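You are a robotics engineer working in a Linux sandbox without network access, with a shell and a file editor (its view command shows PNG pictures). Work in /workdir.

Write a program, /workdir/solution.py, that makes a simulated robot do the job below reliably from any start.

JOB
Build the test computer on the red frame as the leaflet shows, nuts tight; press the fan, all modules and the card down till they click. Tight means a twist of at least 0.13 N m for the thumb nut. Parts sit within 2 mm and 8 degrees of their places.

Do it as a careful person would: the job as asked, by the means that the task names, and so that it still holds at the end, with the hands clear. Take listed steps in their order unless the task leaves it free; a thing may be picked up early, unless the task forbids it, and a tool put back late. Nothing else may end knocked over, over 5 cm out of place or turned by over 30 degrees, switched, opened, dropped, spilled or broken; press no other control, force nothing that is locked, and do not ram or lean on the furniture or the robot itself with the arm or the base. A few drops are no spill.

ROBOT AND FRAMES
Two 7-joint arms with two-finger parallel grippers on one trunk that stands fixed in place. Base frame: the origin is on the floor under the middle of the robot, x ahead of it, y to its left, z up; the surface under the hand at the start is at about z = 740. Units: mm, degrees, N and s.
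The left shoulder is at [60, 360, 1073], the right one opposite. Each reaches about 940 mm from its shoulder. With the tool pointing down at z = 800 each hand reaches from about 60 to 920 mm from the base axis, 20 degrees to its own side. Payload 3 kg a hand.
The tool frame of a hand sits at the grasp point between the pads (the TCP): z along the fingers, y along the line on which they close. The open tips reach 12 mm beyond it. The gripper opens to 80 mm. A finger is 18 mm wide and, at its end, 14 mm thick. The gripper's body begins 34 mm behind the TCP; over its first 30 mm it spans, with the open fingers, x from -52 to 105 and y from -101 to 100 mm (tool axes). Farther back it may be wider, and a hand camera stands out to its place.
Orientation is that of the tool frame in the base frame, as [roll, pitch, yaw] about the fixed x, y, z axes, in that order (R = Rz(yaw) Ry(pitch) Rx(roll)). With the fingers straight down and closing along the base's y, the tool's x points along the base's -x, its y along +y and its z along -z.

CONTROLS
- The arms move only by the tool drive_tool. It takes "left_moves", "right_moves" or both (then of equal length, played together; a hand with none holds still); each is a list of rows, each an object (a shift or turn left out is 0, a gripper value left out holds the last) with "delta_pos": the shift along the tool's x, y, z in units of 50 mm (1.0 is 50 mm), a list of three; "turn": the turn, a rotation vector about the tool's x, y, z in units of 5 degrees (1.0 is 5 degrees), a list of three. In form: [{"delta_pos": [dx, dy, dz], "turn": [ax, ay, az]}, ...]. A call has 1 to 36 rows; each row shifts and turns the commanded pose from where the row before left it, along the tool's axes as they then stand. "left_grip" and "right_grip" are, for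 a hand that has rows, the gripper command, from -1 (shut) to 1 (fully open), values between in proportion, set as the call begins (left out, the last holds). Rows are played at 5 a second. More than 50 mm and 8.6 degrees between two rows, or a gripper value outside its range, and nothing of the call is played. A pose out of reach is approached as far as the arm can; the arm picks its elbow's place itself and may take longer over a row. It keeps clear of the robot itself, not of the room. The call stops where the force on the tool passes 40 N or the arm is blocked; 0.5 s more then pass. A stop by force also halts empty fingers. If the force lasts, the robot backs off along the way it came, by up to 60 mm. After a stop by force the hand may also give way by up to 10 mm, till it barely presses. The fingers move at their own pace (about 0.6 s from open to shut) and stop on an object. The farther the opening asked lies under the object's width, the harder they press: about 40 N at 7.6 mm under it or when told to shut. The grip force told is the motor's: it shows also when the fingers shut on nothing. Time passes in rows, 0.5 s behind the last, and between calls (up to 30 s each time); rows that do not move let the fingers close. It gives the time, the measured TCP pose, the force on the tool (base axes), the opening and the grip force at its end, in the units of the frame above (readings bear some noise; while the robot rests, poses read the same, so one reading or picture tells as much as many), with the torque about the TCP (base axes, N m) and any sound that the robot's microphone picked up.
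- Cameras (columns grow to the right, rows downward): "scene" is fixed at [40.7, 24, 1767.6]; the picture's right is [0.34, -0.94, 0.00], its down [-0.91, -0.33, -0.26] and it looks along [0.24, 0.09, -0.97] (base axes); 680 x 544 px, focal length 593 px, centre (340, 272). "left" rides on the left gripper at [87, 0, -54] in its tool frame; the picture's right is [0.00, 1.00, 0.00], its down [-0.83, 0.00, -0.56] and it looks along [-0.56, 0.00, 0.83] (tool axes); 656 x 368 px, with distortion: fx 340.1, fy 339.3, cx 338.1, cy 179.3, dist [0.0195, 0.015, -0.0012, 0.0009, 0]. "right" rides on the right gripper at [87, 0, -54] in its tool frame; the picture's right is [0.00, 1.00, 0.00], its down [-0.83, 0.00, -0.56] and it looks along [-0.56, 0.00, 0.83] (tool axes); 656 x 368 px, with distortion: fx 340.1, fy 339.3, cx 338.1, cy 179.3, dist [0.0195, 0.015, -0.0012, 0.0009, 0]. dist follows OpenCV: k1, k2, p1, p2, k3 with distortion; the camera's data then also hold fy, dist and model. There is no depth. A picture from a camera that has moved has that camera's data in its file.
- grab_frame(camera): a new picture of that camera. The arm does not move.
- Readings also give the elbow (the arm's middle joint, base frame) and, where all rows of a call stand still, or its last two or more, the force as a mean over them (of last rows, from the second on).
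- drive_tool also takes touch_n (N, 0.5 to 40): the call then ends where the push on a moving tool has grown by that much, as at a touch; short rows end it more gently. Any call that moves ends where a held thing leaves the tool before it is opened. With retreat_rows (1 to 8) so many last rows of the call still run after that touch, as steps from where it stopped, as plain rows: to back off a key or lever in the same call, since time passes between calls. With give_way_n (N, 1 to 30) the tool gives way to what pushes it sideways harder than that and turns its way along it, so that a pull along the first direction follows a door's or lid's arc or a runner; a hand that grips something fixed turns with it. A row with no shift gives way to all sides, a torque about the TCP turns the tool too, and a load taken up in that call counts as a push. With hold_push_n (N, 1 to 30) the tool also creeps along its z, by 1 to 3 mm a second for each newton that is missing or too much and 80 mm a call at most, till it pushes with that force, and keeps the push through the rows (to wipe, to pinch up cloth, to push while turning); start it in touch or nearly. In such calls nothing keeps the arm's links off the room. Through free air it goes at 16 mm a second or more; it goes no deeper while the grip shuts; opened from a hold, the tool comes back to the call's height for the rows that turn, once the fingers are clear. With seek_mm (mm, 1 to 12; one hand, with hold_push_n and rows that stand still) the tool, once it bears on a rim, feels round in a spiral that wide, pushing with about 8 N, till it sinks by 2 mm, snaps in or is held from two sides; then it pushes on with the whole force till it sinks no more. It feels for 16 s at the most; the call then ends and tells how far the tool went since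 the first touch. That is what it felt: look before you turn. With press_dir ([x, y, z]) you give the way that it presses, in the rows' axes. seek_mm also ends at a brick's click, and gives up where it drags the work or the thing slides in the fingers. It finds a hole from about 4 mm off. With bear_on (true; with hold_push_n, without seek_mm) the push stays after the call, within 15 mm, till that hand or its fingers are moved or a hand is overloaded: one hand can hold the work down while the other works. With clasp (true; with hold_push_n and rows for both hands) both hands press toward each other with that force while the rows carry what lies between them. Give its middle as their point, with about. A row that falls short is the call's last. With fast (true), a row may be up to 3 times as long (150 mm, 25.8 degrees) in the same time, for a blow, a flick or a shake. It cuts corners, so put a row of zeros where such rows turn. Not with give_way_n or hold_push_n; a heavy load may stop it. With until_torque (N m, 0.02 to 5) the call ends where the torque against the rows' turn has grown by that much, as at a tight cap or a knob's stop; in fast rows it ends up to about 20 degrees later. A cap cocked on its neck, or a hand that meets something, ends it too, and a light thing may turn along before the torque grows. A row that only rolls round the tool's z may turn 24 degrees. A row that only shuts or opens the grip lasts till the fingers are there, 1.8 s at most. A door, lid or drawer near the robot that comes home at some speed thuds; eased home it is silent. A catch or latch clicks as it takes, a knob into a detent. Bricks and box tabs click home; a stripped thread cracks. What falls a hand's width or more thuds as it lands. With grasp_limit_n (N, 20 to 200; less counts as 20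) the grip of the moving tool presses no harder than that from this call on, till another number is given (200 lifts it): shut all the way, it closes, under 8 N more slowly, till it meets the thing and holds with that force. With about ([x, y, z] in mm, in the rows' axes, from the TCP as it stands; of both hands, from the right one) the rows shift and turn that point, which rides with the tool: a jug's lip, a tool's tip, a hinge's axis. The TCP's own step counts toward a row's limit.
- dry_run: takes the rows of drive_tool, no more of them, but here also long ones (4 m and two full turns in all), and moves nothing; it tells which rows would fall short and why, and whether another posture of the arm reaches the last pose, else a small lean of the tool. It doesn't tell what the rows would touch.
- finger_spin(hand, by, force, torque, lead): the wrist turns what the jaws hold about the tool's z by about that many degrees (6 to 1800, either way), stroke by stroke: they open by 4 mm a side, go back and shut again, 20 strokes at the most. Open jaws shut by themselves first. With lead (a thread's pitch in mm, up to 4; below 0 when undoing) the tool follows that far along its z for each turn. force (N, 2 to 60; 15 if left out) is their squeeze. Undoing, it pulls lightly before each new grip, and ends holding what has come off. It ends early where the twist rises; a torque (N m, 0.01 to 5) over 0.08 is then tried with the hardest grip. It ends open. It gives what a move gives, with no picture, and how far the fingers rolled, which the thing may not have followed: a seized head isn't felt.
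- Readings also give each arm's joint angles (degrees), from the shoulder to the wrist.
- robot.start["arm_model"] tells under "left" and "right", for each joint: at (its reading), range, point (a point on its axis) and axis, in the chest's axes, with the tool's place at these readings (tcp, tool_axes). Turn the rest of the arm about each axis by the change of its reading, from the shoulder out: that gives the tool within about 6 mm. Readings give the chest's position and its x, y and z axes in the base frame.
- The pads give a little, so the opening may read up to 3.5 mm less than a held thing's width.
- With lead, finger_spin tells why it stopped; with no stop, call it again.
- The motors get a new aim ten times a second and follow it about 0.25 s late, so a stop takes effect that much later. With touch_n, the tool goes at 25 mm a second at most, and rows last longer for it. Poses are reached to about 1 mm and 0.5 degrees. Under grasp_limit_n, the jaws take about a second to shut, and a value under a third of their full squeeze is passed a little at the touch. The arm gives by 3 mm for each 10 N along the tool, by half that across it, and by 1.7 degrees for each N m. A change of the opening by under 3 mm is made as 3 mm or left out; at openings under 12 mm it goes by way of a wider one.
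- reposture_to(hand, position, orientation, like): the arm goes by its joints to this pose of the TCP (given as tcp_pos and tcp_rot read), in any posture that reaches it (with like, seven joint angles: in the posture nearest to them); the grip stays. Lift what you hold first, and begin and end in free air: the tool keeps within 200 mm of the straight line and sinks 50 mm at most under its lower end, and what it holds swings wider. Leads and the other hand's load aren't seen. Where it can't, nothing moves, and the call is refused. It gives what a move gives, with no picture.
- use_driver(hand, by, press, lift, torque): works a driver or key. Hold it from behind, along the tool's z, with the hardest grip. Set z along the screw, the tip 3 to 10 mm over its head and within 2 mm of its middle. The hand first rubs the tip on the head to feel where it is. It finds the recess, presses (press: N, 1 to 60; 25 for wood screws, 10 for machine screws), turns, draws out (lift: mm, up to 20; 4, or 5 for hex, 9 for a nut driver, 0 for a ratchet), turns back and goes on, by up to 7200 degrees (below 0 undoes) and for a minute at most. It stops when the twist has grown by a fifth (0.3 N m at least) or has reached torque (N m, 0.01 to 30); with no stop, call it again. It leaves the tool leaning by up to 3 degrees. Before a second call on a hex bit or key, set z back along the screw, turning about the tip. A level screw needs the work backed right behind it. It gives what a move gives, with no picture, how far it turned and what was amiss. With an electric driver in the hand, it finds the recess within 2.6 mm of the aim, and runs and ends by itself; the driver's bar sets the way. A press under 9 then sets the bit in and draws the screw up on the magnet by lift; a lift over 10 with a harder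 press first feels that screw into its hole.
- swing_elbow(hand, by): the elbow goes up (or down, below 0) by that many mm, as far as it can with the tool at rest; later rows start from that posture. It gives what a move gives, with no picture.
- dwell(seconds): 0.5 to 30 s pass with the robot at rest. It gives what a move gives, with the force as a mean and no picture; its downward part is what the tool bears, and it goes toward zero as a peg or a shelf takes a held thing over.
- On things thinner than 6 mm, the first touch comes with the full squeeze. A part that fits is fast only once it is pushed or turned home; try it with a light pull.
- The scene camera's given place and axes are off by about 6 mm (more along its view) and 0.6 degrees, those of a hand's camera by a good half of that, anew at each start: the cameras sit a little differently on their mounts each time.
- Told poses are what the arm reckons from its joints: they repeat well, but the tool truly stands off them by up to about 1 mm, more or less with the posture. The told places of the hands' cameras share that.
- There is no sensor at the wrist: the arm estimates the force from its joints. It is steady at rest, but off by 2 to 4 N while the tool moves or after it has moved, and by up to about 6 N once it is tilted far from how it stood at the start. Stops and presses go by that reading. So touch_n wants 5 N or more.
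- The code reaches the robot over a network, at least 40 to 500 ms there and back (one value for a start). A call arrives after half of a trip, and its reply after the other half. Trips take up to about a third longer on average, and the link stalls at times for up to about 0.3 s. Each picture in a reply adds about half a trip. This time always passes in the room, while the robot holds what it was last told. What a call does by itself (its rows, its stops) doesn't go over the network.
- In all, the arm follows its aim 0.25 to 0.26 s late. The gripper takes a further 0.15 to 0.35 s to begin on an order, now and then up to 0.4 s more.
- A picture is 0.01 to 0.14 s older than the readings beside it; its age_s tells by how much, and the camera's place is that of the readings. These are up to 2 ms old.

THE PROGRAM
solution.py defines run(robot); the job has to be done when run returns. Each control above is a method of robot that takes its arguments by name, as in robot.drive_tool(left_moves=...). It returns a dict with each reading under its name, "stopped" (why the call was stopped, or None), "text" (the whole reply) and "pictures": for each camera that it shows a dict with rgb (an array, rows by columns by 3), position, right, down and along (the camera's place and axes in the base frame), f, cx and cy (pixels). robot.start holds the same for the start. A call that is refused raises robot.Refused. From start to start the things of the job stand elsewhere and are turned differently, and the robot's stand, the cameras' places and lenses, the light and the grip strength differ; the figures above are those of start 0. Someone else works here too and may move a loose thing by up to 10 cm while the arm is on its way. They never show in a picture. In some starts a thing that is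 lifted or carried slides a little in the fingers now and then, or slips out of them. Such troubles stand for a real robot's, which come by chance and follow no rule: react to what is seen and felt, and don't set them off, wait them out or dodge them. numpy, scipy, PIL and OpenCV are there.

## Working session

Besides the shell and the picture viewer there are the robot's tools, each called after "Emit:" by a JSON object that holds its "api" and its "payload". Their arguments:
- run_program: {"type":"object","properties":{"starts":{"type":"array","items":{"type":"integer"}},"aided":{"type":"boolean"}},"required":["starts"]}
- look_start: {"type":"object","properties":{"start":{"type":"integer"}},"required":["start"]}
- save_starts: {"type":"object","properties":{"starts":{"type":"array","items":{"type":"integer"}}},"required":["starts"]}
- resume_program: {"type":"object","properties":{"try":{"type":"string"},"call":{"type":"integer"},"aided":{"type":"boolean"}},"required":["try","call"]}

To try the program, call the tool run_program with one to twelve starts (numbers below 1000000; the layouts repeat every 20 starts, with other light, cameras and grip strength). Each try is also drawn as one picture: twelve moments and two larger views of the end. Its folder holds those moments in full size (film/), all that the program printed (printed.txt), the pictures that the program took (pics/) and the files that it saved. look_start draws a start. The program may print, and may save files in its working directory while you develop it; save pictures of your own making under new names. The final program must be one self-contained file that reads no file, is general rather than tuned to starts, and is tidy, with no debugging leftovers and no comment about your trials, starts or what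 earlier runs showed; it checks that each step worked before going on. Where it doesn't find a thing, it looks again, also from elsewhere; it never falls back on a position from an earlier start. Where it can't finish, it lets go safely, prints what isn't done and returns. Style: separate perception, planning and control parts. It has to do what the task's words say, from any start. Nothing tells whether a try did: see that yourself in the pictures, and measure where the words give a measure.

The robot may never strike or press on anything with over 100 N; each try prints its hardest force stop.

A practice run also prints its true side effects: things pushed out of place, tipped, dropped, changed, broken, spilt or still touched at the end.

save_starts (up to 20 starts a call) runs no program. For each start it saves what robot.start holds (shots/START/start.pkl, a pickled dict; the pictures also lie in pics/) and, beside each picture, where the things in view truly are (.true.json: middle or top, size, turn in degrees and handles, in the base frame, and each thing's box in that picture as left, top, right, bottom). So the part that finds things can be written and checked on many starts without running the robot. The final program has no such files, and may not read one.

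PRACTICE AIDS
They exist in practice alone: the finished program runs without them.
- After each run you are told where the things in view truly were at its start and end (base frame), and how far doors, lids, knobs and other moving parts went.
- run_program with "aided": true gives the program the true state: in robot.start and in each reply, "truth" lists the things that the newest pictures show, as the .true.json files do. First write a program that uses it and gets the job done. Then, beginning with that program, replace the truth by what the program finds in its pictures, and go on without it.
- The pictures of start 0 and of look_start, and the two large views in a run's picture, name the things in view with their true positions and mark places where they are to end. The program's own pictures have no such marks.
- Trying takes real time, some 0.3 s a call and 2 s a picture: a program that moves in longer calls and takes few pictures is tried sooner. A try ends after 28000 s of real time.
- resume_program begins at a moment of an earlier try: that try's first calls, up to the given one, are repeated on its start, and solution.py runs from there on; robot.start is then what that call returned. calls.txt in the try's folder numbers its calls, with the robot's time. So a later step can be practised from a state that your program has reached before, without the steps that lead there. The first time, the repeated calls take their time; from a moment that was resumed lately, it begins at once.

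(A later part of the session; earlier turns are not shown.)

```bash
cd /workdir && cat src/20_shapes.py src/25_parts.py
```

```text
# ----------------------------------------------------------------------------
# Shapes: every thing is a few boxes and cylinders, each of one material
# ----------------------------------------------------------------------------

# Colour of a material: range of log(R/G), of log(B/G) and of the brightest channel,
# in a picture that is balanced so that the mat is grey at 0.45.
MATERIALS = {
    "black": ((-0.25, 0.45), (-0.25, 0.3), (0.0, 0.36)),
    "grey": ((-0.12, 0.12), (-0.15, 0.15), (0.12, 0.62)),
    "metal": ((-0.12, 0.22), (-0.3, 0.15), (0.14, 2.0)),
    "white": ((-0.08, 0.16), (-0.24, 0.1), (0.17, 2.0)),
    "hole": ((-1.0, 1.2), (-1.5, 1.0), (0.0, 0.9)),
    "red": ((0.5, 2.5), (-0.5, 0.3), (0.12, 2.0)),
    "blue": ((-1.2, -0.12), (0.2, 1.2), (0.08, 2.0)),
    "green": ((-2.0, -0.25), (-0.9, -0.05), (0.08, 2.0)),
    "gold": ((0.0, 0.55), (-3.0, -0.6), (0.12, 2.0)),
    "ring": ((0.0, 0.4), (-1.2, -0.2), (0.3, 2.0)),
}
MATERIAL_NAMES = list(MATERIALS)


def box(x, y, z, material, traced=True):
    """A box from three (low, high) ranges; a single number r stands for (-r, r).

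    A solid that is not traced hides things and is in the way, but gives no edges.
    """
    ranges = [(-r, r) if np.isscalar(r) else r for r in (x, y, z)]
    return [(np.array(ranges, float).T, -1, MATERIAL_NAMES.index(material), traced)]


def around(middle, half):
    return middle - half, middle + half


def cylinder(x, y, radius, z, material, traced=True):
    (corners, _, colour, _), = box(around(x, radius), around(y, radius), z, material)
    return [(corners, 2, colour, traced)]


def socket(x, y, half_x, half_y, z, material, wall=2.0):
    """An open box with thin walls."""
    inner_x, inner_y = half_x - wall, half_y - wall
    return (box(around(x, half_x), around(y, half_y), z, material)
            + box(around(x, inner_x), around(y, inner_y), (z[1] - 0.5, z[1] + 0.02), "hole", False))


class Shape:
    def __init__(self, *solids):
        solids = [solid for group in solids for solid in group]
        self.low, self.high = np.array([solid[0] for solid in solids]).transpose(1, 0, 2)
        self.axis, self.material, self.traced = (np.array([solid[i] for solid in solids]) for i in (1, 2, 3))
        self.bounds = np.array([self.low.min(0), self.high.max(0)])
        self.radius = float(np.linalg.norm(self.bounds[1] - self.bounds[0]) / 2)
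        self._edges = self._fixed_edges()

    def _fixed_edges(self, spacing=1.5):
        """Points on box edges and cylinder rims: solid, place within it (0 to 1), tangent, crowd.

        The crowd is the number of neighbours that share a point's error in the model.
        """
        rows = [np.zeros((0, 8))]
        for i in np.flatnonzero(self.traced):
            size = self.high[i] - self.low[i]
            if self.axis[i] < 0:
                for a in np.flatnonzero(size > 2.5):
                    count = int(min(size[a] / spacing, 8 + size[a] / 4))
                    for corner in itertools.product((0, 1), repeat=2):
                        place = np.insert(np.tile(corner, (count, 1)).astype(float), a,
                                          np.linspace(1 / size[a], 1 - 1 / size[a], count), axis=1)
                        rows.append(np.c_[np.full(count, i), place, np.tile(np.eye(3)[a], (count, 1)),
                                          np.full(count, count * min(1, 40 / size[a]))])
            else:
                a = self.axis[i]
                count = int(max(14, np.pi * size[a - 1] / spacing))
                phase = np.arange(count) * 2 * np.pi / count
                ring = np.c_[np.cos(phase), np.sin(phase)]
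                for end in (0, 1):
                    rows.append(np.c_[np.full(count, i), np.insert(ring / 2 + 0.5, a, end, axis=1),
                                      np.insert(ring[:, ::-1] * (-1, 1), a, 0, axis=1), np.full(count, count / 6)])
        return np.concatenate(rows)

    def edges(self, eye):
        """All edge points, with the outlines of cylinders as they are seen from the eye."""
        rows = [self._edges]
        for i in np.flatnonzero(self.traced & (self.axis >= 0)):
            a, size = self.axis[i], self.high[i] - self.low[i]
            to_eye = np.delete(eye - (self.low[i] + self.high[i]) / 2, a)
            near = size[a - 1] / 2 / max(np.linalg.norm(to_eye), 1e-6)
            if size[a] > 2.5 and near < 0.8:
                count = int(size[a] / 1.2)
                along = np.linspace(0.8 / size[a], 1 - 0.8 / size[a], count)
                for side in (-1, 1):
                    phase = np.arctan2(to_eye[1], to_eye[0]) + side * np.arccos(near)
                    ring = np.tile([np.cos(phase), np.sin(phase)], (count, 1))
                    rows.append(np.c_[np.full(count, i), np.insert(ring / 2 + 0.5, a, along, axis=1),
                                      np.tile(np.eye(3)[a], (count, 1)), np.full(count, count)])
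        rows = np.concatenate(rows)
        solid = rows[:, 0].astype(int)
        return self.low[solid] + rows[:, 1:4] * (self.high - self.low)[solid], rows[:, 4:7], rows[:, [0, 1, 2, 3, 7]]

    def cast(self, eye, rays):
        """For rays eye + t * ray: the first t that hits, the solid and the face's axis."""
        rays = np.where(np.abs(rays) < 1e-9, 1e-9, rays)
        first, second = (self.low - eye) / rays[:, None], (self.high - eye) / rays[:, None]
        near, far = np.minimum(first, second), np.maximum(first, second)
        face, enter, leave = near.argmax(2), near.max(2), far.min(2)
        for i in np.flatnonzero(self.axis >= 0):
            a = self.axis[i]
            start = np.delete(eye - (self.low[i] + self.high[i]) / 2, a)
            flat = np.delete(rays, a, axis=1)
            square, half = (flat ** 2).sum(1), flat @ start
            gap = half ** 2 - square * (start @ start - ((self.high[i] - self.low[i])[a - 1] / 2) ** 2)
            root = np.sqrt(np.maximum(gap, 0))
            side = (-half - root) / square
            face[:, i] = np.where(side > near[:, i, a], 3, a)
            enter[:, i] = np.maximum(side, near[:, i, a])
            leave[:, i] = np.where(gap > 0, np.minimum((root - half) / square, far[:, i, a]), -1)
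        enter = np.where((enter < leave) & (enter > 0), enter, np.inf)
        solid, rows = enter.argmin(1), np.arange(len(rays))
        return enter[rows, solid], solid, face[rows, solid]

    def distance(self, points):
        """How far points lie outside the shape (below 0: inside)."""
        offset = np.abs(points[:, None] - (self.low + self.high) / 2)
        half = (self.high - self.low) / 2
        over = offset - half
        for i in np.flatnonzero(self.axis >= 0):
            across = [k for k in range(3) if k != self.axis[i]]
            over[:, i, across[0]] = np.linalg.norm(offset[:, i, across], axis=1) - half[i, across[0]]
            over[:, i, across[1]] = -1e3
        return (np.linalg.norm(np.maximum(over, 0), axis=2) + np.minimum(over.max(2), 0)).min(1)

    def surface(self, spacing):
        """Points all over the solids."""
        clouds = []
        for low, high, a in zip(self.low, self.high, self.axis):
            counts = np.maximum(np.ceil((high - low) / spacing).astype(int) + 1, 2 if a < 0 else 3)
            grid = np.stack(np.meshgrid(*[np.linspace(-1, 1, n) for n in counts]), -1).reshape(-1, 3)
            grid = grid[np.abs(grid).max(1) > 0.999]
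            if a >= 0:
                across = [k for k in range(3) if k != a]
                flat = grid[:, across]
                grid[:, across] = unit(flat) * np.abs(flat).max(1, keepdims=True)
            clouds.append((low + high) / 2 + grid * (high - low) / 2)
        return np.concatenate(clouds)


class Body:
    """A shape at a pose in the base frame."""

    def __init__(self, shape, pose):
        self.shape, self.pose = shape, pose

    @property
    def middle(self):
        return apply(self.pose, self.shape.bounds.mean(0))

    def cast(self, eye, rays):
        return self.shape.cast(apply(inverse(self.pose), eye), rays @ self.pose[:3, :3])

    def distance(self, points):
        return self.shape.distance(apply(inverse(self.pose), points))
# The parts, each in the axes that it has in the finished computer: x toward the drive's
# slot, y toward the memory modules, z up.
CORNERS = [(-1, 1), (1, 1), (-1, -1), (1, -1)]
HOLES = [(78.0 * i, 78.0 * j) for i, j in CORNERS]


def at_corners(half, solid):
    return [piece for i, j in CORNERS for piece in solid(half * i, half * j)]


# The frame's origin lies on its top, in the middle of the four studs.
FRAME = Shape(
    box((-96.65, 152.65), 94.65, (-4.5, 0), "red"),
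    at_corners(78, lambda x, y: cylinder(x, y, 2, (0, 10.5), "hole", False) + cylinder(x, y, 1.8, (10.5, 20), "metal")),
    socket(130, 0, 7.4, 53.5, (0, 16), "black"))
SPACER = Shape(cylinder(0, 0, 6, 6, "white"), cylinder(0, 0, 2.1, 6.02, "hole"))
NUT = Shape(cylinder(0, 0, 10, (-5, 5), "gold"), cylinder(0, 0, 5, (-10, -5), "gold"),
            cylinder(0, 0, 2.0, (-10.02, 5.02), "hole"))
BOARD = Shape(
    box(85, 85, (-1.6, 0), "blue"),
    at_corners(78, lambda x, y: cylinder(x, y, 4.7, (-0.1, 0.02), "ring") + cylinder(x, y, 2.3, (-0.1, 0.04), "hole")),
    box(68, around(64, 3.8), (0, 7.3), "gold"), box(68, around(44, 3.8), (0, 7.3), "gold"),
    box((-85, -63), (6, 32), (0, 26), "metal"), box((-85, -63), (-20, 4), (0, 22), "metal"),
    box((-85, -63), (-41, -23), (0, 28), "metal"),
    box(around(-10, 17), around(-6, 17), (0, 2.4), "white"),
    box((-31, -29), around(-6, 21.2), (0, 5.7), "black"), box((9, 11), around(-6, 21.2), (0, 5.7), "black"),
    [piece for x in ((-29, -22), (2, 9)) for y in ((-27.2, -25.2), (13.2, 15.2))
     for piece in box(x, y, (0, 5.7), "black", False)],
    cylinder(-42, -6, 1.6, (0, 16.5), "gold"), cylinder(22, -6, 1.6, (0, 16.5), "gold"),
    [piece for y in range(-18, 23, 10)
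     for piece in cylinder(42, y, 3, (0, 7.2), "black", False) + cylinder(42, y, 2.9, (7.2, 7.4), "metal")],
    box((54, 74), (-8, 12), (0, 0.8), "black"), box((-50, -42), (22, 30), (0, 0.8), "black"),
    box((-55, -45), (-57, -47), (0, 0.8), "black"), box((4, 12), (-52, -44), (0, 0.8), "black"),
    socket(-24, -44, 12.3, 3.8, (0, 7.4), "black"), socket(52, -42, 26, 6.1, (0, 10), "metal"),
    socket(-15, -72, 28, 3.4, (0, 7), "black"))
PROCESSOR = Shape(box(19, 19, (0, 1.8), "green"), box(16, 16, (1.8, 5), "metal"))
SINK = Shape(
    box(25, 25, (0, 24), "metal"), box(39, 7, (0, 2.7), "metal"),
    cylinder(-32, 0, 2.3, (-0.02, 2.72), "hole"), cylinder(32, 0, 2.3, (-0.02, 2.72), "hole"),
    at_corners(20, lambda x, y: cylinder(x, y, 1.6, (24, 31), "metal", False)))
FAN = Shape(box(25, 25, (0, 15), "black"), cylinder(0, 0, 7.5, (14, 15.02), "white"),
            at_corners(20, lambda x, y: cylinder(x, y, 1.9, (-0.02, 15.02), "hole")))
CELL = Shape([(np.array([[-10, -1.6, 0], [10, 1.6, 20]], float), 1, MATERIAL_NAMES.index("metal"), True)])
MEMORY = Shape(box(63, 2.8, (8, 31.5), "green"), box(66.5, 0.7, (0, 31), "green"))
DRIVE = Shape(box(3.5, 50, (0, 70), "black"))
POWER = Shape(box(26, 0.8, (17.5, 40), "gold"), box(26, 5, (8, 17.5), "white"), box(23, 3.5, (0, 8), "white"),
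              [piece for x in (-16, 0, 16) for piece in box(around(x, 5), 5.4, (22, 34.5), "black")])
CARD = Shape(box(42, 0.8, (8, 52), "red"), box((-30, 20), 0.8, (0, 8), "gold"),
             box((-42, -22), 7, (34, 49), "metal"), box((-8.5, 7), 2, (21, 36), "black"))

# The work mat with what is fixed on it, in the axes of the frame as that stands on it at first.
MAT = Shape(box((-322, 378), (-190, 120), (-18, -10), "grey"), box(1500, 1500, (-80, -18), "hole", False))
HOLDERS = Shape(
    socket(208, 35, 6.3, 70, (-10, 5), "grey"), socket(254, 35, 6.3, 70, (-10, 5), "grey"),
    socket(310, 40, 6.8, 53.3, (-10, 5), "grey"), socket(353, -10, 4.7, 13.2, (-10, 0.7), "grey"),
    socket(253, -87, 45.3, 4.1, (-10, 6), "grey"), socket(266, -153, 29.2, 8.2, (-10, 5.4), "grey"),
    [piece for x in (-180, -280) for piece in box(around(x, 3), (-38, 82), (-10, -3), "grey", False)],
    box(around(-282, 12), around(-135, 12), (-10, -3), "grey", False))
LEAFLET = Shape(box((-80, 355), (0, 20), (-20, 320), "hole", False))
LEAFLET_POSE = shift(0, 164, -18) @ turn("x", -36.4)
FRAME_TOP = 758.0  # the frame on the mat on the table
```

```bash
cd /workdir && cat src/30_vision.py
```

```text
# ----------------------------------------------------------------------------
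# Perception, first part: pictures, and fitting shapes to their edges
# ----------------------------------------------------------------------------

EDGE_NOISE = 0.5  # pixels
MODEL_ERROR = 0.2  # mm


class Lens:
    """What is learnt about one hand camera: its offset from the told place, and its colour balance."""

    def __init__(self):
        self.offset = np.eye(4)
        self.balance = np.ones(3)


class Shot:
    """A picture with its camera, and the bodies that rode on the hand when it was taken."""

    def __init__(self, picture, lens, riders=()):
        self.lens, self.riders = lens, list(riders)
        self.raw = cv2.GaussianBlur(np.asarray(picture["rgb"])[..., :3].astype(np.float32) / 255, (0, 0), 0.6)
        self.size = np.array(self.raw.shape[1::-1])
        self.told = frame_from(picture["down"], picture["along"], picture["position"])
        self.focal = np.array([picture["f"], picture.get("fy", picture["f"])], float)
        self.centre = np.array([picture["cx"], picture["cy"]], float)
        self.distortion = np.array(picture.get("dist", np.zeros(5)), float)

    def seen_from_tool(self):
        """The same shot with the tool's axes in place of the base's."""
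        shot = copy.copy(self)
        shot.told, shot.tool = inverse(self.tool) @ self.told, np.eye(4)
        shot.riders = [Body(rider.shape, inverse(self.tool) @ rider.pose) for rider in self.riders]
        return shot

    @property
    def pose(self):
        return self.told @ self.lens.offset

    @property
    def eye(self):
        return self.pose[:3, 3]

    def project(self, points):
        """Pixels of points in the base frame; what lies behind the camera falls far outside."""
        local = apply(inverse(self.pose), points)
        flat = np.clip(local[..., :2] / np.maximum(local[..., 2:], 1e-3), -3, 3)
        x, y, square = flat[..., 0], flat[..., 1], (flat ** 2).sum(-1)
        k1, k2, p1, p2, k3 = self.distortion
        gain = 1 + square * (k1 + square * (k2 + square * k3))
        bent = np.stack([x * gain + 2 * p1 * x * y + p2 * (square + 2 * x * x),
                         y * gain + 2 * p2 * x * y + p1 * (square + 2 * y * y)], -1)
        return np.where(local[..., 2:] > 20, bent * self.focal + self.centre, -1e4)

    def rays(self, pixels):
        """Directions in the base frame, scaled to a depth of 1."""
        flat = cv2.undistortPoints(((np.asarray(pixels, float) - self.centre) / self.focal).reshape(-1, 1, 2),
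                                   np.eye(3), self.distortion).reshape(-1, 2)
        return np.c_[flat, np.ones(len(flat))] @ self.pose[:3, :3].T

    def inside(self, pixels, border=2):
        return ((pixels >= border) & (pixels <= self.size - 1 - border)).all(-1)

    def shows(self, points):
        """Which points lie in the picture and are not hidden by the hand."""
        inside = self.inside(self.project(points), 4)
        inside[inside] = first_hit(self.riders, self.eye, points[inside] - self.eye)[0] > 1
        return inside

    def worth(self, points):
        """How well the shot shows points: best from near by and from straight above."""
        rays = points - self.eye
        return self.shows(points) * unit(rays)[:, 2] ** 4 / np.linalg.norm(rays, axis=1)

    def colours(self, pixels):
        """Balanced colours at an (n, m, 2) array of pixels."""
        pixels = pixels.astype(np.float32)
        return self.lens.balance.astype(np.float32) * cv2.remap(
            self.raw, pixels[..., 0], pixels[..., 1], cv2.INTER_LINEAR, borderMode=cv2.BORDER_REPLICATE)


def tint(colours):
    """log(R/G), log(B/G) and brightness."""
    logs = np.log(colours + 0.03)
    return np.stack([logs[..., 0] - logs[..., 1], logs[..., 2] - logs[..., 1], colours.max(-1)], -1)


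def likeness(tints, material):
    """From 0 to 1: how well tints suit a material (a name, or indices with -1 for anything)."""
    if isinstance(material, str):
        material = MATERIAL_NAMES.index(material)
    ranges = np.array([*MATERIALS.values(), [(-9, 9)] * 3])[material]
    outside = np.maximum(np.maximum(ranges[..., 0] - tints, tints - ranges[..., 1]), 0) / (0.1, 0.14, 0.07)
    return 1 / (1 + (outside ** 2).sum(-1))


def first_hit(bodies, eye, rays):
    """What rays meet first among the bodies: depth, and a row of body, solid, face and material (-1: nothing)."""
    depth, what = np.full(len(rays), np.inf), np.full((len(rays), 4), -1)
    direction = unit(rays)
    for number, body in enumerate(bodies):
        to_body = body.middle - eye
        rows = np.flatnonzero(to_body @ to_body - (direction @ to_body) ** 2 < body.shape.radius ** 2)
        if len(rows):
            distance, solid, face = body.cast(eye, rays[rows])
            nearer = distance < depth[rows]
            depth[rows[nearer]] = distance[nearer]
            what[rows[nearer]] = np.c_[np.full(len(rows), number), solid, face, body.shape.material[solid]][nearer]
    return depth, what


class Trace:
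    """The edges of a body that one shot should show, and where the picture has them."""

    def __init__(self, shot, body, others):
        self.shot, self.body = shot, body
        eye, scene = shot.eye, [body] + [other for other in others if other is not body]
        local, tangent, source = body.shape.edges(apply(inverse(body.pose), eye))
        rays = apply(body.pose, local) - eye
        across = np.cross(rays, tangent @ body.pose[:3, :3].T)
        length = np.linalg.norm(rays, axis=1)
        keep = shot.inside(shot.project(eye + rays), 5) & (np.linalg.norm(across, axis=1) > 0.25 * length)
        local, rays, length, source = local[keep], rays[keep], length[keep], source[keep]
        across = unit(across[keep]) * length[:, None] / shot.focal[0]
        depth, what = map(np.array, zip(*[first_hit(scene, eye, rays + s * across) for s in (-0.15, 0.15)]))
        behind = (depth - 1) * length
        own = (what[..., 0] == 0) & ((np.abs(behind) < 1) | (what[..., 1] == source[:, 0]) & (what[..., 2] == 3))
        own &= behind > -3
        flush = own.all(0) & (what[0, :, 2:] == what[1, :, 2:]).all(1)
        keep = own.any(0) & ~(~own & (behind < -1)).any(0) & ~flush
        self.local, self.source, rays, across = local[keep], source[keep], rays[keep], across[keep]
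        near = what[:, keep, 3]
        self.materials = np.array([first_hit(scene, eye, rays + s * across)[1][:, 3] for s in (-2.2, 2.2)])
        # A crease within one material shows faintly; an edge with another close beside it is read less exactly.
        self.worth = np.where(near[0] == near[1], 0.35, 1.0) * np.where((near == self.materials).all(0), 1.0, 0.4)
        self.variance = EDGE_NOISE ** 2 + self.source[:, 4] * (MODEL_ERROR * shot.focal[0] / length[keep]) ** 2
        self.normal = unit(shot.project(eye + rays + across) - shot.project(eye + rays))
        self.target, self.weight = np.zeros(len(rays)), np.zeros(len(rays))

    def sweep(self, reach):
        """Finds the one shift in the picture that suits all edges best, and tells how well (0 to 1)."""
        if not len(self.local):
            return 0.0
        pixels = self.shot.project(apply(self.body.pose, self.local))
        steps = np.arange(-(reach // 1.5), reach // 1.5 + 1) * 1.5
        shifts = np.stack(np.meshgrid(steps, steps), -1).reshape(-1, 2)
        shifts = shifts[np.linalg.norm(shifts, axis=1) <= reach]
        few = slice(None, None, len(pixels) // 120 + 1)
        places = pixels[few, None] + shifts
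        sides = [self.shot.colours(places + s * self.normal[few, None]) for s in (-2.0, 2.0)]
        tints = [tint(side) for side in sides]
        strength = np.linalg.norm(sides[0] - sides[1], axis=2) / ((tints[0] + tints[1])[..., 2] / 2 + 0.15)
        first, second = self.materials[:, few, None]
        score = likeness(tints[0], first) * likeness(tints[1], second) * strength ** 2 / (strength ** 2 + 0.15 ** 2)
        total = self.worth[few] @ (score * self.shot.inside(places)) / (self.worth[few].sum() + 3)
        best = (total * (1 - 0.15 * (shifts ** 2).sum(1) / reach ** 2)).argmax()
        self.target, self.weight = ((pixels + shifts[best]) * self.normal).sum(1), self.worth * total[best]
        return float(total[best])

    def search(self, reach):
        """Finds the best edge within reach pixels of each point; over a long reach they all go together."""
        if reach > 8 or not len(self.local):
            self.sweep(reach)
            return
        pixels = self.shot.project(apply(self.body.pose, self.local))
        steps = np.arange(-2 * reach - 5, 2 * reach + 6) / 2
        line = pixels[:, None] + steps[:, None] * self.normal[:, None]
        along = (self.normal[:, ::-1] * (-1, 1))[:, None]
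        colours = sum(self.shot.colours(line + s * along) for s in (-1.2, 0, 1.2)) / 3
        tints = tint(colours)
        slope = np.linalg.norm(colours[:, 2:] - colours[:, :-2], axis=2)[:, 3:-3]
        before, peak, after = slope[:, :-2], slope[:, 1:-1], slope[:, 2:]
        first, second = self.materials[:, :, None]
        suits = likeness(tints[:, :-10], first) * likeness(tints[:, 10:], second)
        swapped = likeness(tints[:, :-10], second) * likeness(tints[:, 10:], first)
        suits = suits * np.where(first == second, 1, 1 - 0.5 * swapped / np.maximum(suits, swapped))
        strength = peak / (tints[:, 5:-5, 2] + 0.1)
        score = suits * strength ** 2 / (strength ** 2 + 0.06 ** 2) * ((peak >= before) & (peak > after))
        score = score * self.shot.inside(line[:, 5:-5], 3) * np.where(first == second, 1, 2)
        best = (score * np.exp(-(steps[5:-5] / reach) ** 2)).argmax(1)
        rows = np.arange(len(best))
        a, b, c = before[rows, best], peak[rows, best], after[rows, best]
        fine = np.clip((a - c) / np.minimum(a - 2 * b + c, -1e-6) / 4, -0.25, 0.25)
        self.target = (pixels * self.normal).sum(1) + steps[5:-5][best] + fine
        self.weight = self.worth * np.minimum(score[rows, best], 1)

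    def errors(self):
        """Pixels from each edge point to its edge, and how these shrink as the point moves."""
        points, pose = apply(self.body.pose, self.local), self.shot.pose
        seen = apply(inverse(pose), points)
        slope = np.c_[self.normal, -(self.normal * seen[:, :2]).sum(1) / seen[:, 2]]
        slope = (slope * self.shot.focal[0] / seen[:, 2:]) @ pose[:3, :3].T
        return self.target - (self.shot.project(points) * self.normal).sum(1), slope, points


def levers(slope, points, origin):
    """How pixels change with a shift (mm) and a turn (degrees) about the origin."""
    return np.c_[slope, np.radians(np.cross(points - origin, slope))]


def robust_weights(trace, errors, scale):
    return trace.weight / (1 + (errors / scale) ** 2) ** 2 / trace.variance


def agreement(traces):
    """The share of the expected edges that the pictures show within a pixel."""
    found = sum((trace.weight * np.exp(-trace.errors()[0] ** 2)).sum() for trace in traces)
    return found / (sum(trace.worth.sum() for trace in traces) + 5)


def fit(body, shots, freedom, others=(), reaches=(8, 4, 2, 2), axes=None):
    """Moves a body till its edges lie on those in the shots, and returns their agreement.

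    freedom tells how far it may be off (three shifts, three turns), in the base's axes or in those of axes.
    """
    basis = np.kron(np.eye(2), np.eye(3) if axes is None else axes[:3, :3].T)
    prior = basis.T @ np.diag(1 / np.maximum(freedom, 1e-3) ** 2) @ basis
    start, traces = body.pose, []
    for reach in reaches:
        traces = [Trace(shot, body, [*others, *shot.riders]) for shot in shots]
        for trace in traces:
            trace.search(reach)
        for scale in (reach, reach / 2, max(reach / 3, 0.8)):
            matrix, vector = prior.copy(), prior @ difference(start, body.pose)
            for trace in traces:
                errors, slope, points = trace.errors()
                rows = levers(slope, points, body.pose[:3, 3])
                weighted = rows.T * robust_weights(trace, errors, scale)
                matrix += weighted @ rows
                vector += weighted @ errors
            body.pose = nudged(body.pose, np.linalg.solve(matrix, vector))
    return agreement(traces)


def calibrate(lens, shots, level):
    """Finds a hand camera's offset from the open fingers and from a level body that several shots show."""
    prior = np.diag(1 / np.array([3, 3, 5, 0.4, 0.4, 0.4, 10, 10, 0.5, 0.01, 0.01, 10]) ** 2)
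    start = placed(level.pose, (*level.pose[:2, 3], FRAME_TOP))
    for reach in (30, 6, 3, 2, 2):
        traces = [Trace(shot, level, shot.riders) for shot in shots]
        traces += [Trace(shot, Body(face, shot.tool), []) for shot in shots for face in FINGER_FACES]
        for trace in traces:
            trace.search(reach)
        for scale in (reach, reach / 2, max(reach / 3, 0.8)):
            matrix, vector = prior.copy(), prior @ np.r_[difference(np.eye(4), lens.offset), difference(start, level.pose)]
            for trace in traces:
                errors, slope, points = trace.errors()
                rows = np.c_[-levers(slope, points, trace.shot.eye) @ np.kron(np.eye(2), trace.shot.told[:3, :3]),
                             levers(slope, points, level.pose[:3, 3]) * (trace.body is level)]
                weighted = rows.T * robust_weights(trace, errors, scale) * (1 if trace.body is level else 4)
                matrix += weighted @ rows
                vector += weighted @ errors
            step = np.linalg.solve(matrix, vector)
            lens.offset, level.pose = nudged(lens.offset, step[:6]), nudged(level.pose, step[6:])
    return agreement(traces[:len(shots)]), agreement(traces[len(shots):])
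```

```bash
cd /workdir && cat src/35_finding.py src/38_tracking.py
```

```text
# ----------------------------------------------------------------------------
# Perception, second part: finding the frame and the parts
# ----------------------------------------------------------------------------

SEEN = 0.3  # the agreement from which a thing counts as seen


def find_frame(shot):
    """The frame, if the shot shows it as a red oblong."""
    guesses = []
    red = (likeness(tint(shot.raw), "red") > 0.5).astype(np.uint8)
    for outline in cv2.findContours(red, cv2.RETR_EXTERNAL, cv2.CHAIN_APPROX_NONE)[0]:
        rays = shot.rays(outline[:, 0])
        points = shot.eye + rays * (FRAME_TOP - shot.eye[2]) / rays[:, 2:]
        middle, sides, angle = cv2.minAreaRect(points[:, :2].astype(np.float32))
        if 210 < max(sides) < 360 and 160 < min(sides) < 280:
            for yaw, off in itertools.product(angle + 90 * (sides[1] > sides[0]) + np.array([0, 180]),
                                              {0, round((max(sides) - 250) / 2), round((250 - max(sides)) / 2)}):
                frame = Body(FRAME, shift(*middle, FRAME_TOP) @ turn("z", yaw) @ shift(off - 28))
                guesses.append((fit(frame, [shot], np.array([8, 8, 3, 0, 0, 3]), reaches=(14, 4, 2)), frame))
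    score, frame = max(guesses, key=lambda guess: guess[0], default=(0, None))
    return frame if score > 0.45 else None


def balance_colours(lens, shots, mat):
    """Sets a camera's colour balance so that the mat is grey."""
    points = apply(mat.pose, [(x, y, -10) for x in range(-300, 360, 6) for y in range(-180, -100, 6)])
    colours = [shot.colours(shot.project(points)[None, shot.shows(points)])[0]
               for shot in shots if shot.shows(points).any()]
    lens.balance = lens.balance * 0.45 / np.median(np.concatenate(colours), 0)


class Scene:
    """Where everything is believed to be."""

    def __init__(self):
        self.frame = self.mat = self.holders = self.leaflet = None
        self.loose, self.built = [], []
        self.missed = []  # parts that were not there at a closer look

    def lay_out(self, frame):
        self.frame = frame
        self.mat, self.holders = Body(MAT, frame.pose), Body(HOLDERS, frame.pose)
        self.leaflet = Body(LEAFLET, frame.pose @ LEAFLET_POSE)

    @property
    def bodies(self):
        return [self.frame, self.holders, *self.built, *self.loose]

    def obstacles(self, *left_out):
        return [body for body in (self.mat, self.leaflet, *self.bodies) if body not in (None, *left_out)]

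    def move_computer(self, motion, moved):
        """Lets the frame and all that is built on it follow the one body that was seen to have moved."""
        for body in (self.frame, *self.built):
            if body is not moved:
                body.pose = motion @ body.pose

    def heights(self, points, bodies):
        """How high the bodies reach over and under the points, and their material there."""
        eye = np.r_[points[:, :2].mean(0), 1e6]
        rays = np.c_[points[:, :2], np.full(len(points), FRAME_TOP)] - eye
        depth, what = first_hit(bodies, eye, rays)
        return eye[2] + depth * rays[:, 2], what[:, 3]

    def drop(self, part):
        """How far a part would sink till it rests on the table, the mat or the computer."""
        cloud = part.middle + (part.cloud - part.middle) * (0.5, 0.5, 1)
        return float((cloud[:, 2] - self.heights(cloud, [self.mat, self.frame, *self.built])[0]).min())

    def in_holder(self, part):
        return any(np.linalg.norm(difference(part.pose, self.holders.pose @ stand)) < 8 for stand in part.kind.stands)

    def base(self, step):
        return next((part for part in self.built if part.kind is step.base), self.frame)

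    def seat(self, step):
        return self.base(step).pose @ step.seat


class TopView:
    """Shots laid together as if seen from straight above, a millimetre to the cell."""

    def __init__(self, shots, scene):
        x, y = np.meshgrid(np.arange(-480, 520.0), np.arange(-300, 260.0))
        self.points = apply(scene.mat.pose, np.stack([x, y, np.full_like(x, -2)], -1))
        coarse = self.points[2::4, 2::4].reshape(-1, 3)
        worth = np.array([shot.worth(coarse) for shot in shots])
        best = np.where(worth.max(0) > 0, worth.argmax(0), -1).reshape(-1, x.shape[1] // 4).repeat(4, 0).repeat(4, 1)
        self.colours = np.full(self.points.shape, 0.45, np.float32)
        for number, shot in enumerate(shots):
            self.colours[best == number] = shot.colours(shot.project(self.points))[best == number]
        self.scene, self.tints = scene, tint(self.colours)

    def cue(self, name):
        """From 0 to 1 for each cell, with what the known things account for left out."""
        darkest = self.colours.min(-1)
        if name == "bright":
            cue, materials = np.clip((darkest - 0.3) / 0.6, 0, 1), ("white", "metal")
        elif name == "dark":
            cue, materials = np.clip((0.4 - self.tints[..., 2]) / 0.2, 0, 1), ("black", "grey")
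        elif name == "ribbed":
            cue, materials = np.clip(np.abs(darkest - cv2.blur(darkest, (5, 5))) / 0.1, 0, 1), MATERIAL_NAMES
        else:
            cue, materials = likeness(self.tints, name).astype(np.float32) ** 2, (name,)
        expected = self.scene.heights(self.points[2::4, 2::4].reshape(-1, 3), self.scene.obstacles(self.scene.mat))[1]
        known = np.isin(expected, [MATERIAL_NAMES.index(material) for material in (*materials, "hole")])
        known = cv2.dilate(known.reshape(-1, cue.shape[1] // 4).astype(np.uint8), np.ones((3, 3), np.uint8))
        return np.where(known.repeat(4, 0).repeat(4, 1), np.minimum(cue, np.median(cue)), cue)

    def spots(self, kind, count):
        """The places that stand out from all sides as this kind of part would, each with its strength."""
        cue, step = self.cue(kind.cue), max(kind.spot // 8, 1)
        cue, spot = cv2.blur(cue, (step, step))[::step, ::step], kind.spot // step
        if step > 1:
            cue = np.minimum(2 * cv2.blur(cue, (3, 3)), 1)
        disc = cv2.getStructuringElement(cv2.MORPH_ELLIPSE, (2 * spot + 1,) * 2).astype(np.float32)
        inner = cv2.filter2D(cue, -1, disc / disc.sum())
        beside = np.sort([np.roll(inner, np.round(2.2 * spot * np.array([np.cos(phase), np.sin(phase)])).astype(int), (0, 1))
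                          for phase in np.radians(np.arange(0, 360, 36))], 0)
        response = inner - beside[-4:].mean(0)
        peaks = (response >= cv2.dilate(response, disc.astype(np.uint8))) & (response > 0.04)
        order = np.argsort(-response[peaks])[:count]
        return zip(self.points[::step, ::step][peaks][order], response[peaks][order] / response.max())


def best_shots(shots, point, radius, count=2):
    """The shots that show most of what lies round a point."""
    ring = point + radius * np.array([(0, 0, 0), (1, 0, 0), (-1, 0, 0), (0, 1, 0), (0, -1, 0)])
    worth = np.array([shot.worth(ring) @ shot.shows(ring) * shot.shows(ring).sum() for shot in shots])
    return [shots[i] for i in np.argsort(-worth)[:count] if worth[i] > 0]


def guesses_at(kind, point, eye, scene):
    """A part at rest in each of its stances and yaws, with its middle on the ray from the eye to a point."""
    guesses, slant = [], (point - eye) / (point - eye)[2]
    for orientation in kind.orientations():
        part = Part(kind, placed(orientation, point - apply(orientation, kind.shape.bounds.mean(0))))
        part.pose = shift(*-scene.drop(part) * slant) @ part.pose
        guesses.append(part)
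    return guesses


def best_guess(guesses, shots, others, reach, tries=3):
    """Fits the likeliest guesses, each known to within reach mm, and returns the best with its agreement."""
    shot = shots[0]
    pixels = int(np.clip(reach * shot.focal[0] / np.linalg.norm(guesses[0].middle - shot.eye), 9, 40))
    scores = [Trace(shot, guess, [*others, *shot.riders]).sweep(pixels) for guess in guesses]
    fitted = []
    for i in np.argsort(scores)[::-1][:tries]:
        part = Part(guesses[i].kind, guesses[i].pose)
        small = part.shape.radius < 20
        freedom = np.array([reach, reach, 2, 3, 3, 10] if small else [reach, reach, 5, 8, 8, 8])
        fit(part, shots[:1], freedom * (1, 1, 0.1, 0.1, 0.1, 1), others, (pixels, 6))
        fitted.append((fit(part, shots, freedom, others, (6, 4, 3, 2)), part))
    return max(fitted, key=lambda entry: entry[0])


def level(part, scene):
    """Puts a round part that nearly rests flat exactly so, with its y axis level, and tells whether it rests flat."""
    if not part.kind.round:
        return False
    axis = part.pose[:3, 2] * (-1 if part.kind is SPACERS and part.tilt > 90 else 1)
    tilt = angle_between(axis, UP)
    stance = min((0, 45, 90, 180), key=lambda angle: abs(angle - tilt))
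    yaw = turn("z", bearing(axis if 12 < tilt < 168 else part.pose[:3, 1]) - 90 * (not 12 < tilt < 168))
    flat = Part(part.kind, placed(yaw @ turn("y", stance), part.pose[:3, 3]))
    if abs(tilt - stance) < 12 and abs(scene.drop(flat)) < 3.5:
        part.pose = raised(flat.pose, -scene.drop(flat))
        return True
    part.pose = placed(turn("z", bearing(axis)) @ turn("y", tilt), part.pose[:3, 3])
    return False


def settled(part, scene):
    """The pose into which a part falls that is let go nearly upright or nearly on its side."""
    axis = part.pose[:3, 2]
    if part.tilt < 45:
        pose = placed(aligning(axis, UP) @ part.pose, part.pose[:3, 3])
    else:
        pose = placed(turn("z", bearing(axis)) @ turn("y", 90), part.pose[:3, 3])
    return raised(pose, -scene.drop(Part(part.kind, pose)))


def overlap(a, b):
    """Whether two bodies take up much the same room."""
    return min(a.distance(b.middle[None])[0], b.distance(a.middle[None])[0]) < 1


def find_parts(kind, count, shots, view, scene):
    """Up to count parts of a kind that the shots show and that the scene does not hold yet."""
    found = []
    for stand in kind.stands:
        part = Part(kind, scene.holders.pose @ stand)
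        near = best_shots(shots, part.middle, kind.spot, 3)
        if near:
            found.append((fit(part, near, np.array([2, 2, 1, 2, 2, 2]), scene.bodies, (5, 3, 2)) + 0.1, part))
    if sum(score > SEEN + 0.2 for score, _ in found) < count:
        for point, strength in view.spots(kind, 2 * count + 3):
            near = best_shots(shots, point, kind.spot)
            if near:
                guesses = guesses_at(kind, point, near[0].eye, scene)
                score, part = best_guess(guesses, near, scene.bodies, 6 + kind.spot / 4)
                found.append((score * (0.6 + 0.4 * strength), part))
    for score, part in found:
        part.score = score * 0.6 ** sum(other.kind is kind and overlap(part, other) for other in scene.missed)
    parts = []
    for score, part in sorted(found, key=lambda entry: -entry[1].score):
        if score > SEEN and not any(overlap(part, other) for other in (*parts, *scene.loose, *scene.built)):
            level(part, scene)
            parts.append(part)
    return parts[:count]
# ----------------------------------------------------------------------------
# Perception, third part: following things from near by
# ----------------------------------------------------------------------------

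def seen_in(shot, body, others):
    trace = Trace(shot, body, [*others, *shot.riders])
    trace.search(2)
    return agreement([trace])


def spun_like(part, pose):
    """A round part's pose, turned about its axis to be as near to another pose as can be."""
    axis = part.pose[:3, 2] * (-1 if part.kind is SPACERS and part.pose[:3, 2] @ pose[:3, 2] < 0 else 1)
    return frame_from(pose[:3, 1], axis, part.pose[:3, 3]) if abs(axis @ pose[:3, 1]) < 0.5 else part.pose


def relocate(part, shot, scene, anew=True):
    """Corrects a loose part's pose from a near shot and its earlier ones, and tells whether the shot shows it."""
    others, start, shots = [body for body in scene.bodies if body is not part], part.pose, [shot, *part.shots[:2]]
    if scene.in_holder(part):
        fit(part, shots, np.array([3, 3, 0.4, 3, 3, 3]), others, (12, 5, 3, 2))
    elif not anew:
        fit(part, shots, np.array([2, 2, 2, 4, 4, 4]), others, (5, 3, 2))
    else:
        score, guess = best_guess([part], shots, others, 10)
        if part.kind.round or score < SEEN + 0.15:
            rival = best_guess(guesses_at(part.kind, part.middle, shot.eye, scene), shots, others, 10, 4)
            guess = rival[1] if rival[0] > score + 0.03 else guess
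        part.pose = guess.pose
    if level(part, scene):
        fit(part, shots, np.array([2, 2, 0.2, 0.1, 0.1, 6]), others, (4, 2, 2))
        level(part, scene)
    if part.kind.round:
        part.pose = spun_like(part, start)
    part.shots = shots
    return seen_in(shot, part, others) > SEEN


def pinched(pose, pinch):
    """The pose, in the tool's axes, into which the closing fingers push a part."""
    point, across = apply(pose, pinch.pose[:3, 3]), pose[:3, :3] @ pinch.pose[:3, 1]
    return shift(point[0], 0, point[2]) @ aligning(across, Y * np.sign(across[1])) @ shift(*-point) @ pose


def refit_held(held, shot):
    """Corrects a held part's pose in the tool's axes, and tells whether the shot shows it."""
    shots, start = [shot.seen_from_tool()], held.pose
    if fit(held, shots, np.array([1.2, 0.3, 0.6, 0.5, 2.5, 0.5]), reaches=(6, 3, 2)) < 0.45:
        pivot = np.array([0, 0, 6.0])
        guesses = [Part(held.kind, shift(*pivot) @ turn("y", angle) @ shift(*-pivot) @ start) for angle in range(-40, 41, 8)]
        scores = [Trace(shots[0], guess, shots[0].riders).sweep(36) for guess in guesses]
        for i in np.argsort(scores)[-3:]:
            score = fit(guesses[i], shots, np.array([6, 0.3, 4, 0.5, 8, 0.5]), reaches=(36, 8, 4, 2))
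            if score > seen_in(shots[0], held, []) + 0.08:
                held.pose = guesses[i].pose
    return seen_in(shots[0], held, []) > SEEN - 0.05


def refit_base(base, shots, scene):
    """Corrects the pose of the frame or of a part on it, and tells whether the last shot shows it."""
    start = base.pose
    if seen_in(shots[-1], base, scene.bodies) < 0.55:
        others, best = [scene.holders, *scene.loose], (0, None)
        for reaches in ((12, 5, 3, 2), (40, 16, 8, 4, 2)):
            moved = Body(base.shape, start)
            score = fit(moved, shots[-1:], np.array([12, 12, 0.2, 0.1, 0.1, 4]), others, reaches)
            best = max(best, (score, moved.pose), key=lambda entry: entry[0])
        if best[0] > seen_in(shots[-1], base, others) + 0.1:
            base.pose, shots = best[1], shots[-1:]
            scene.move_computer(base.pose @ inverse(start), base)
    start = base.pose
    fit(base, shots, np.array([1.5, 1.5, 0.4, 0.1, 0.1, 0.7]), scene.bodies, (6, 3, 2))
    scene.move_computer(base.pose @ inverse(start), base)
    return seen_in(shots[-1], base, scene.bodies) > SEEN


def height_over_seat(kind, seat, shot, scene):
    """How high a part that was put in stands over its seat, or None if the shot does not show it there."""
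    part = Part(kind, seat)
    score = fit(part, [shot], np.array([0.4, 0.4, 3, 1.5, 1.5, 1.5]), scene.bodies, (10, 4, 2))
    return float(part.middle[2] - Part(kind, seat).middle[2]) if score > SEEN - 0.05 else None


def take_stock(shots, scene, held):
    """Brings the loose parts up to date: those that the shots no longer show go, and missing ones are sought."""
    for part in list(scene.loose):
        near = [shot for shot in best_shots(shots, part.middle, part.kind.spot) if shot.shows(part.cloud).mean() > 0.9]
        if near and fit(part, near, np.array([2, 2, 1, 2, 2, 3]), scene.bodies, (5, 3, 2)) < SEEN:
            scene.loose.remove(part)
        level(part, scene)
    view = TopView(shots, scene)
    for kind, count in KIT.items():
        missing = count - sum(part.kind is kind for part in (*scene.loose, *scene.built, *held))
        if missing > 0:
            scene.loose += find_parts(kind, missing, shots, view, scene)
```

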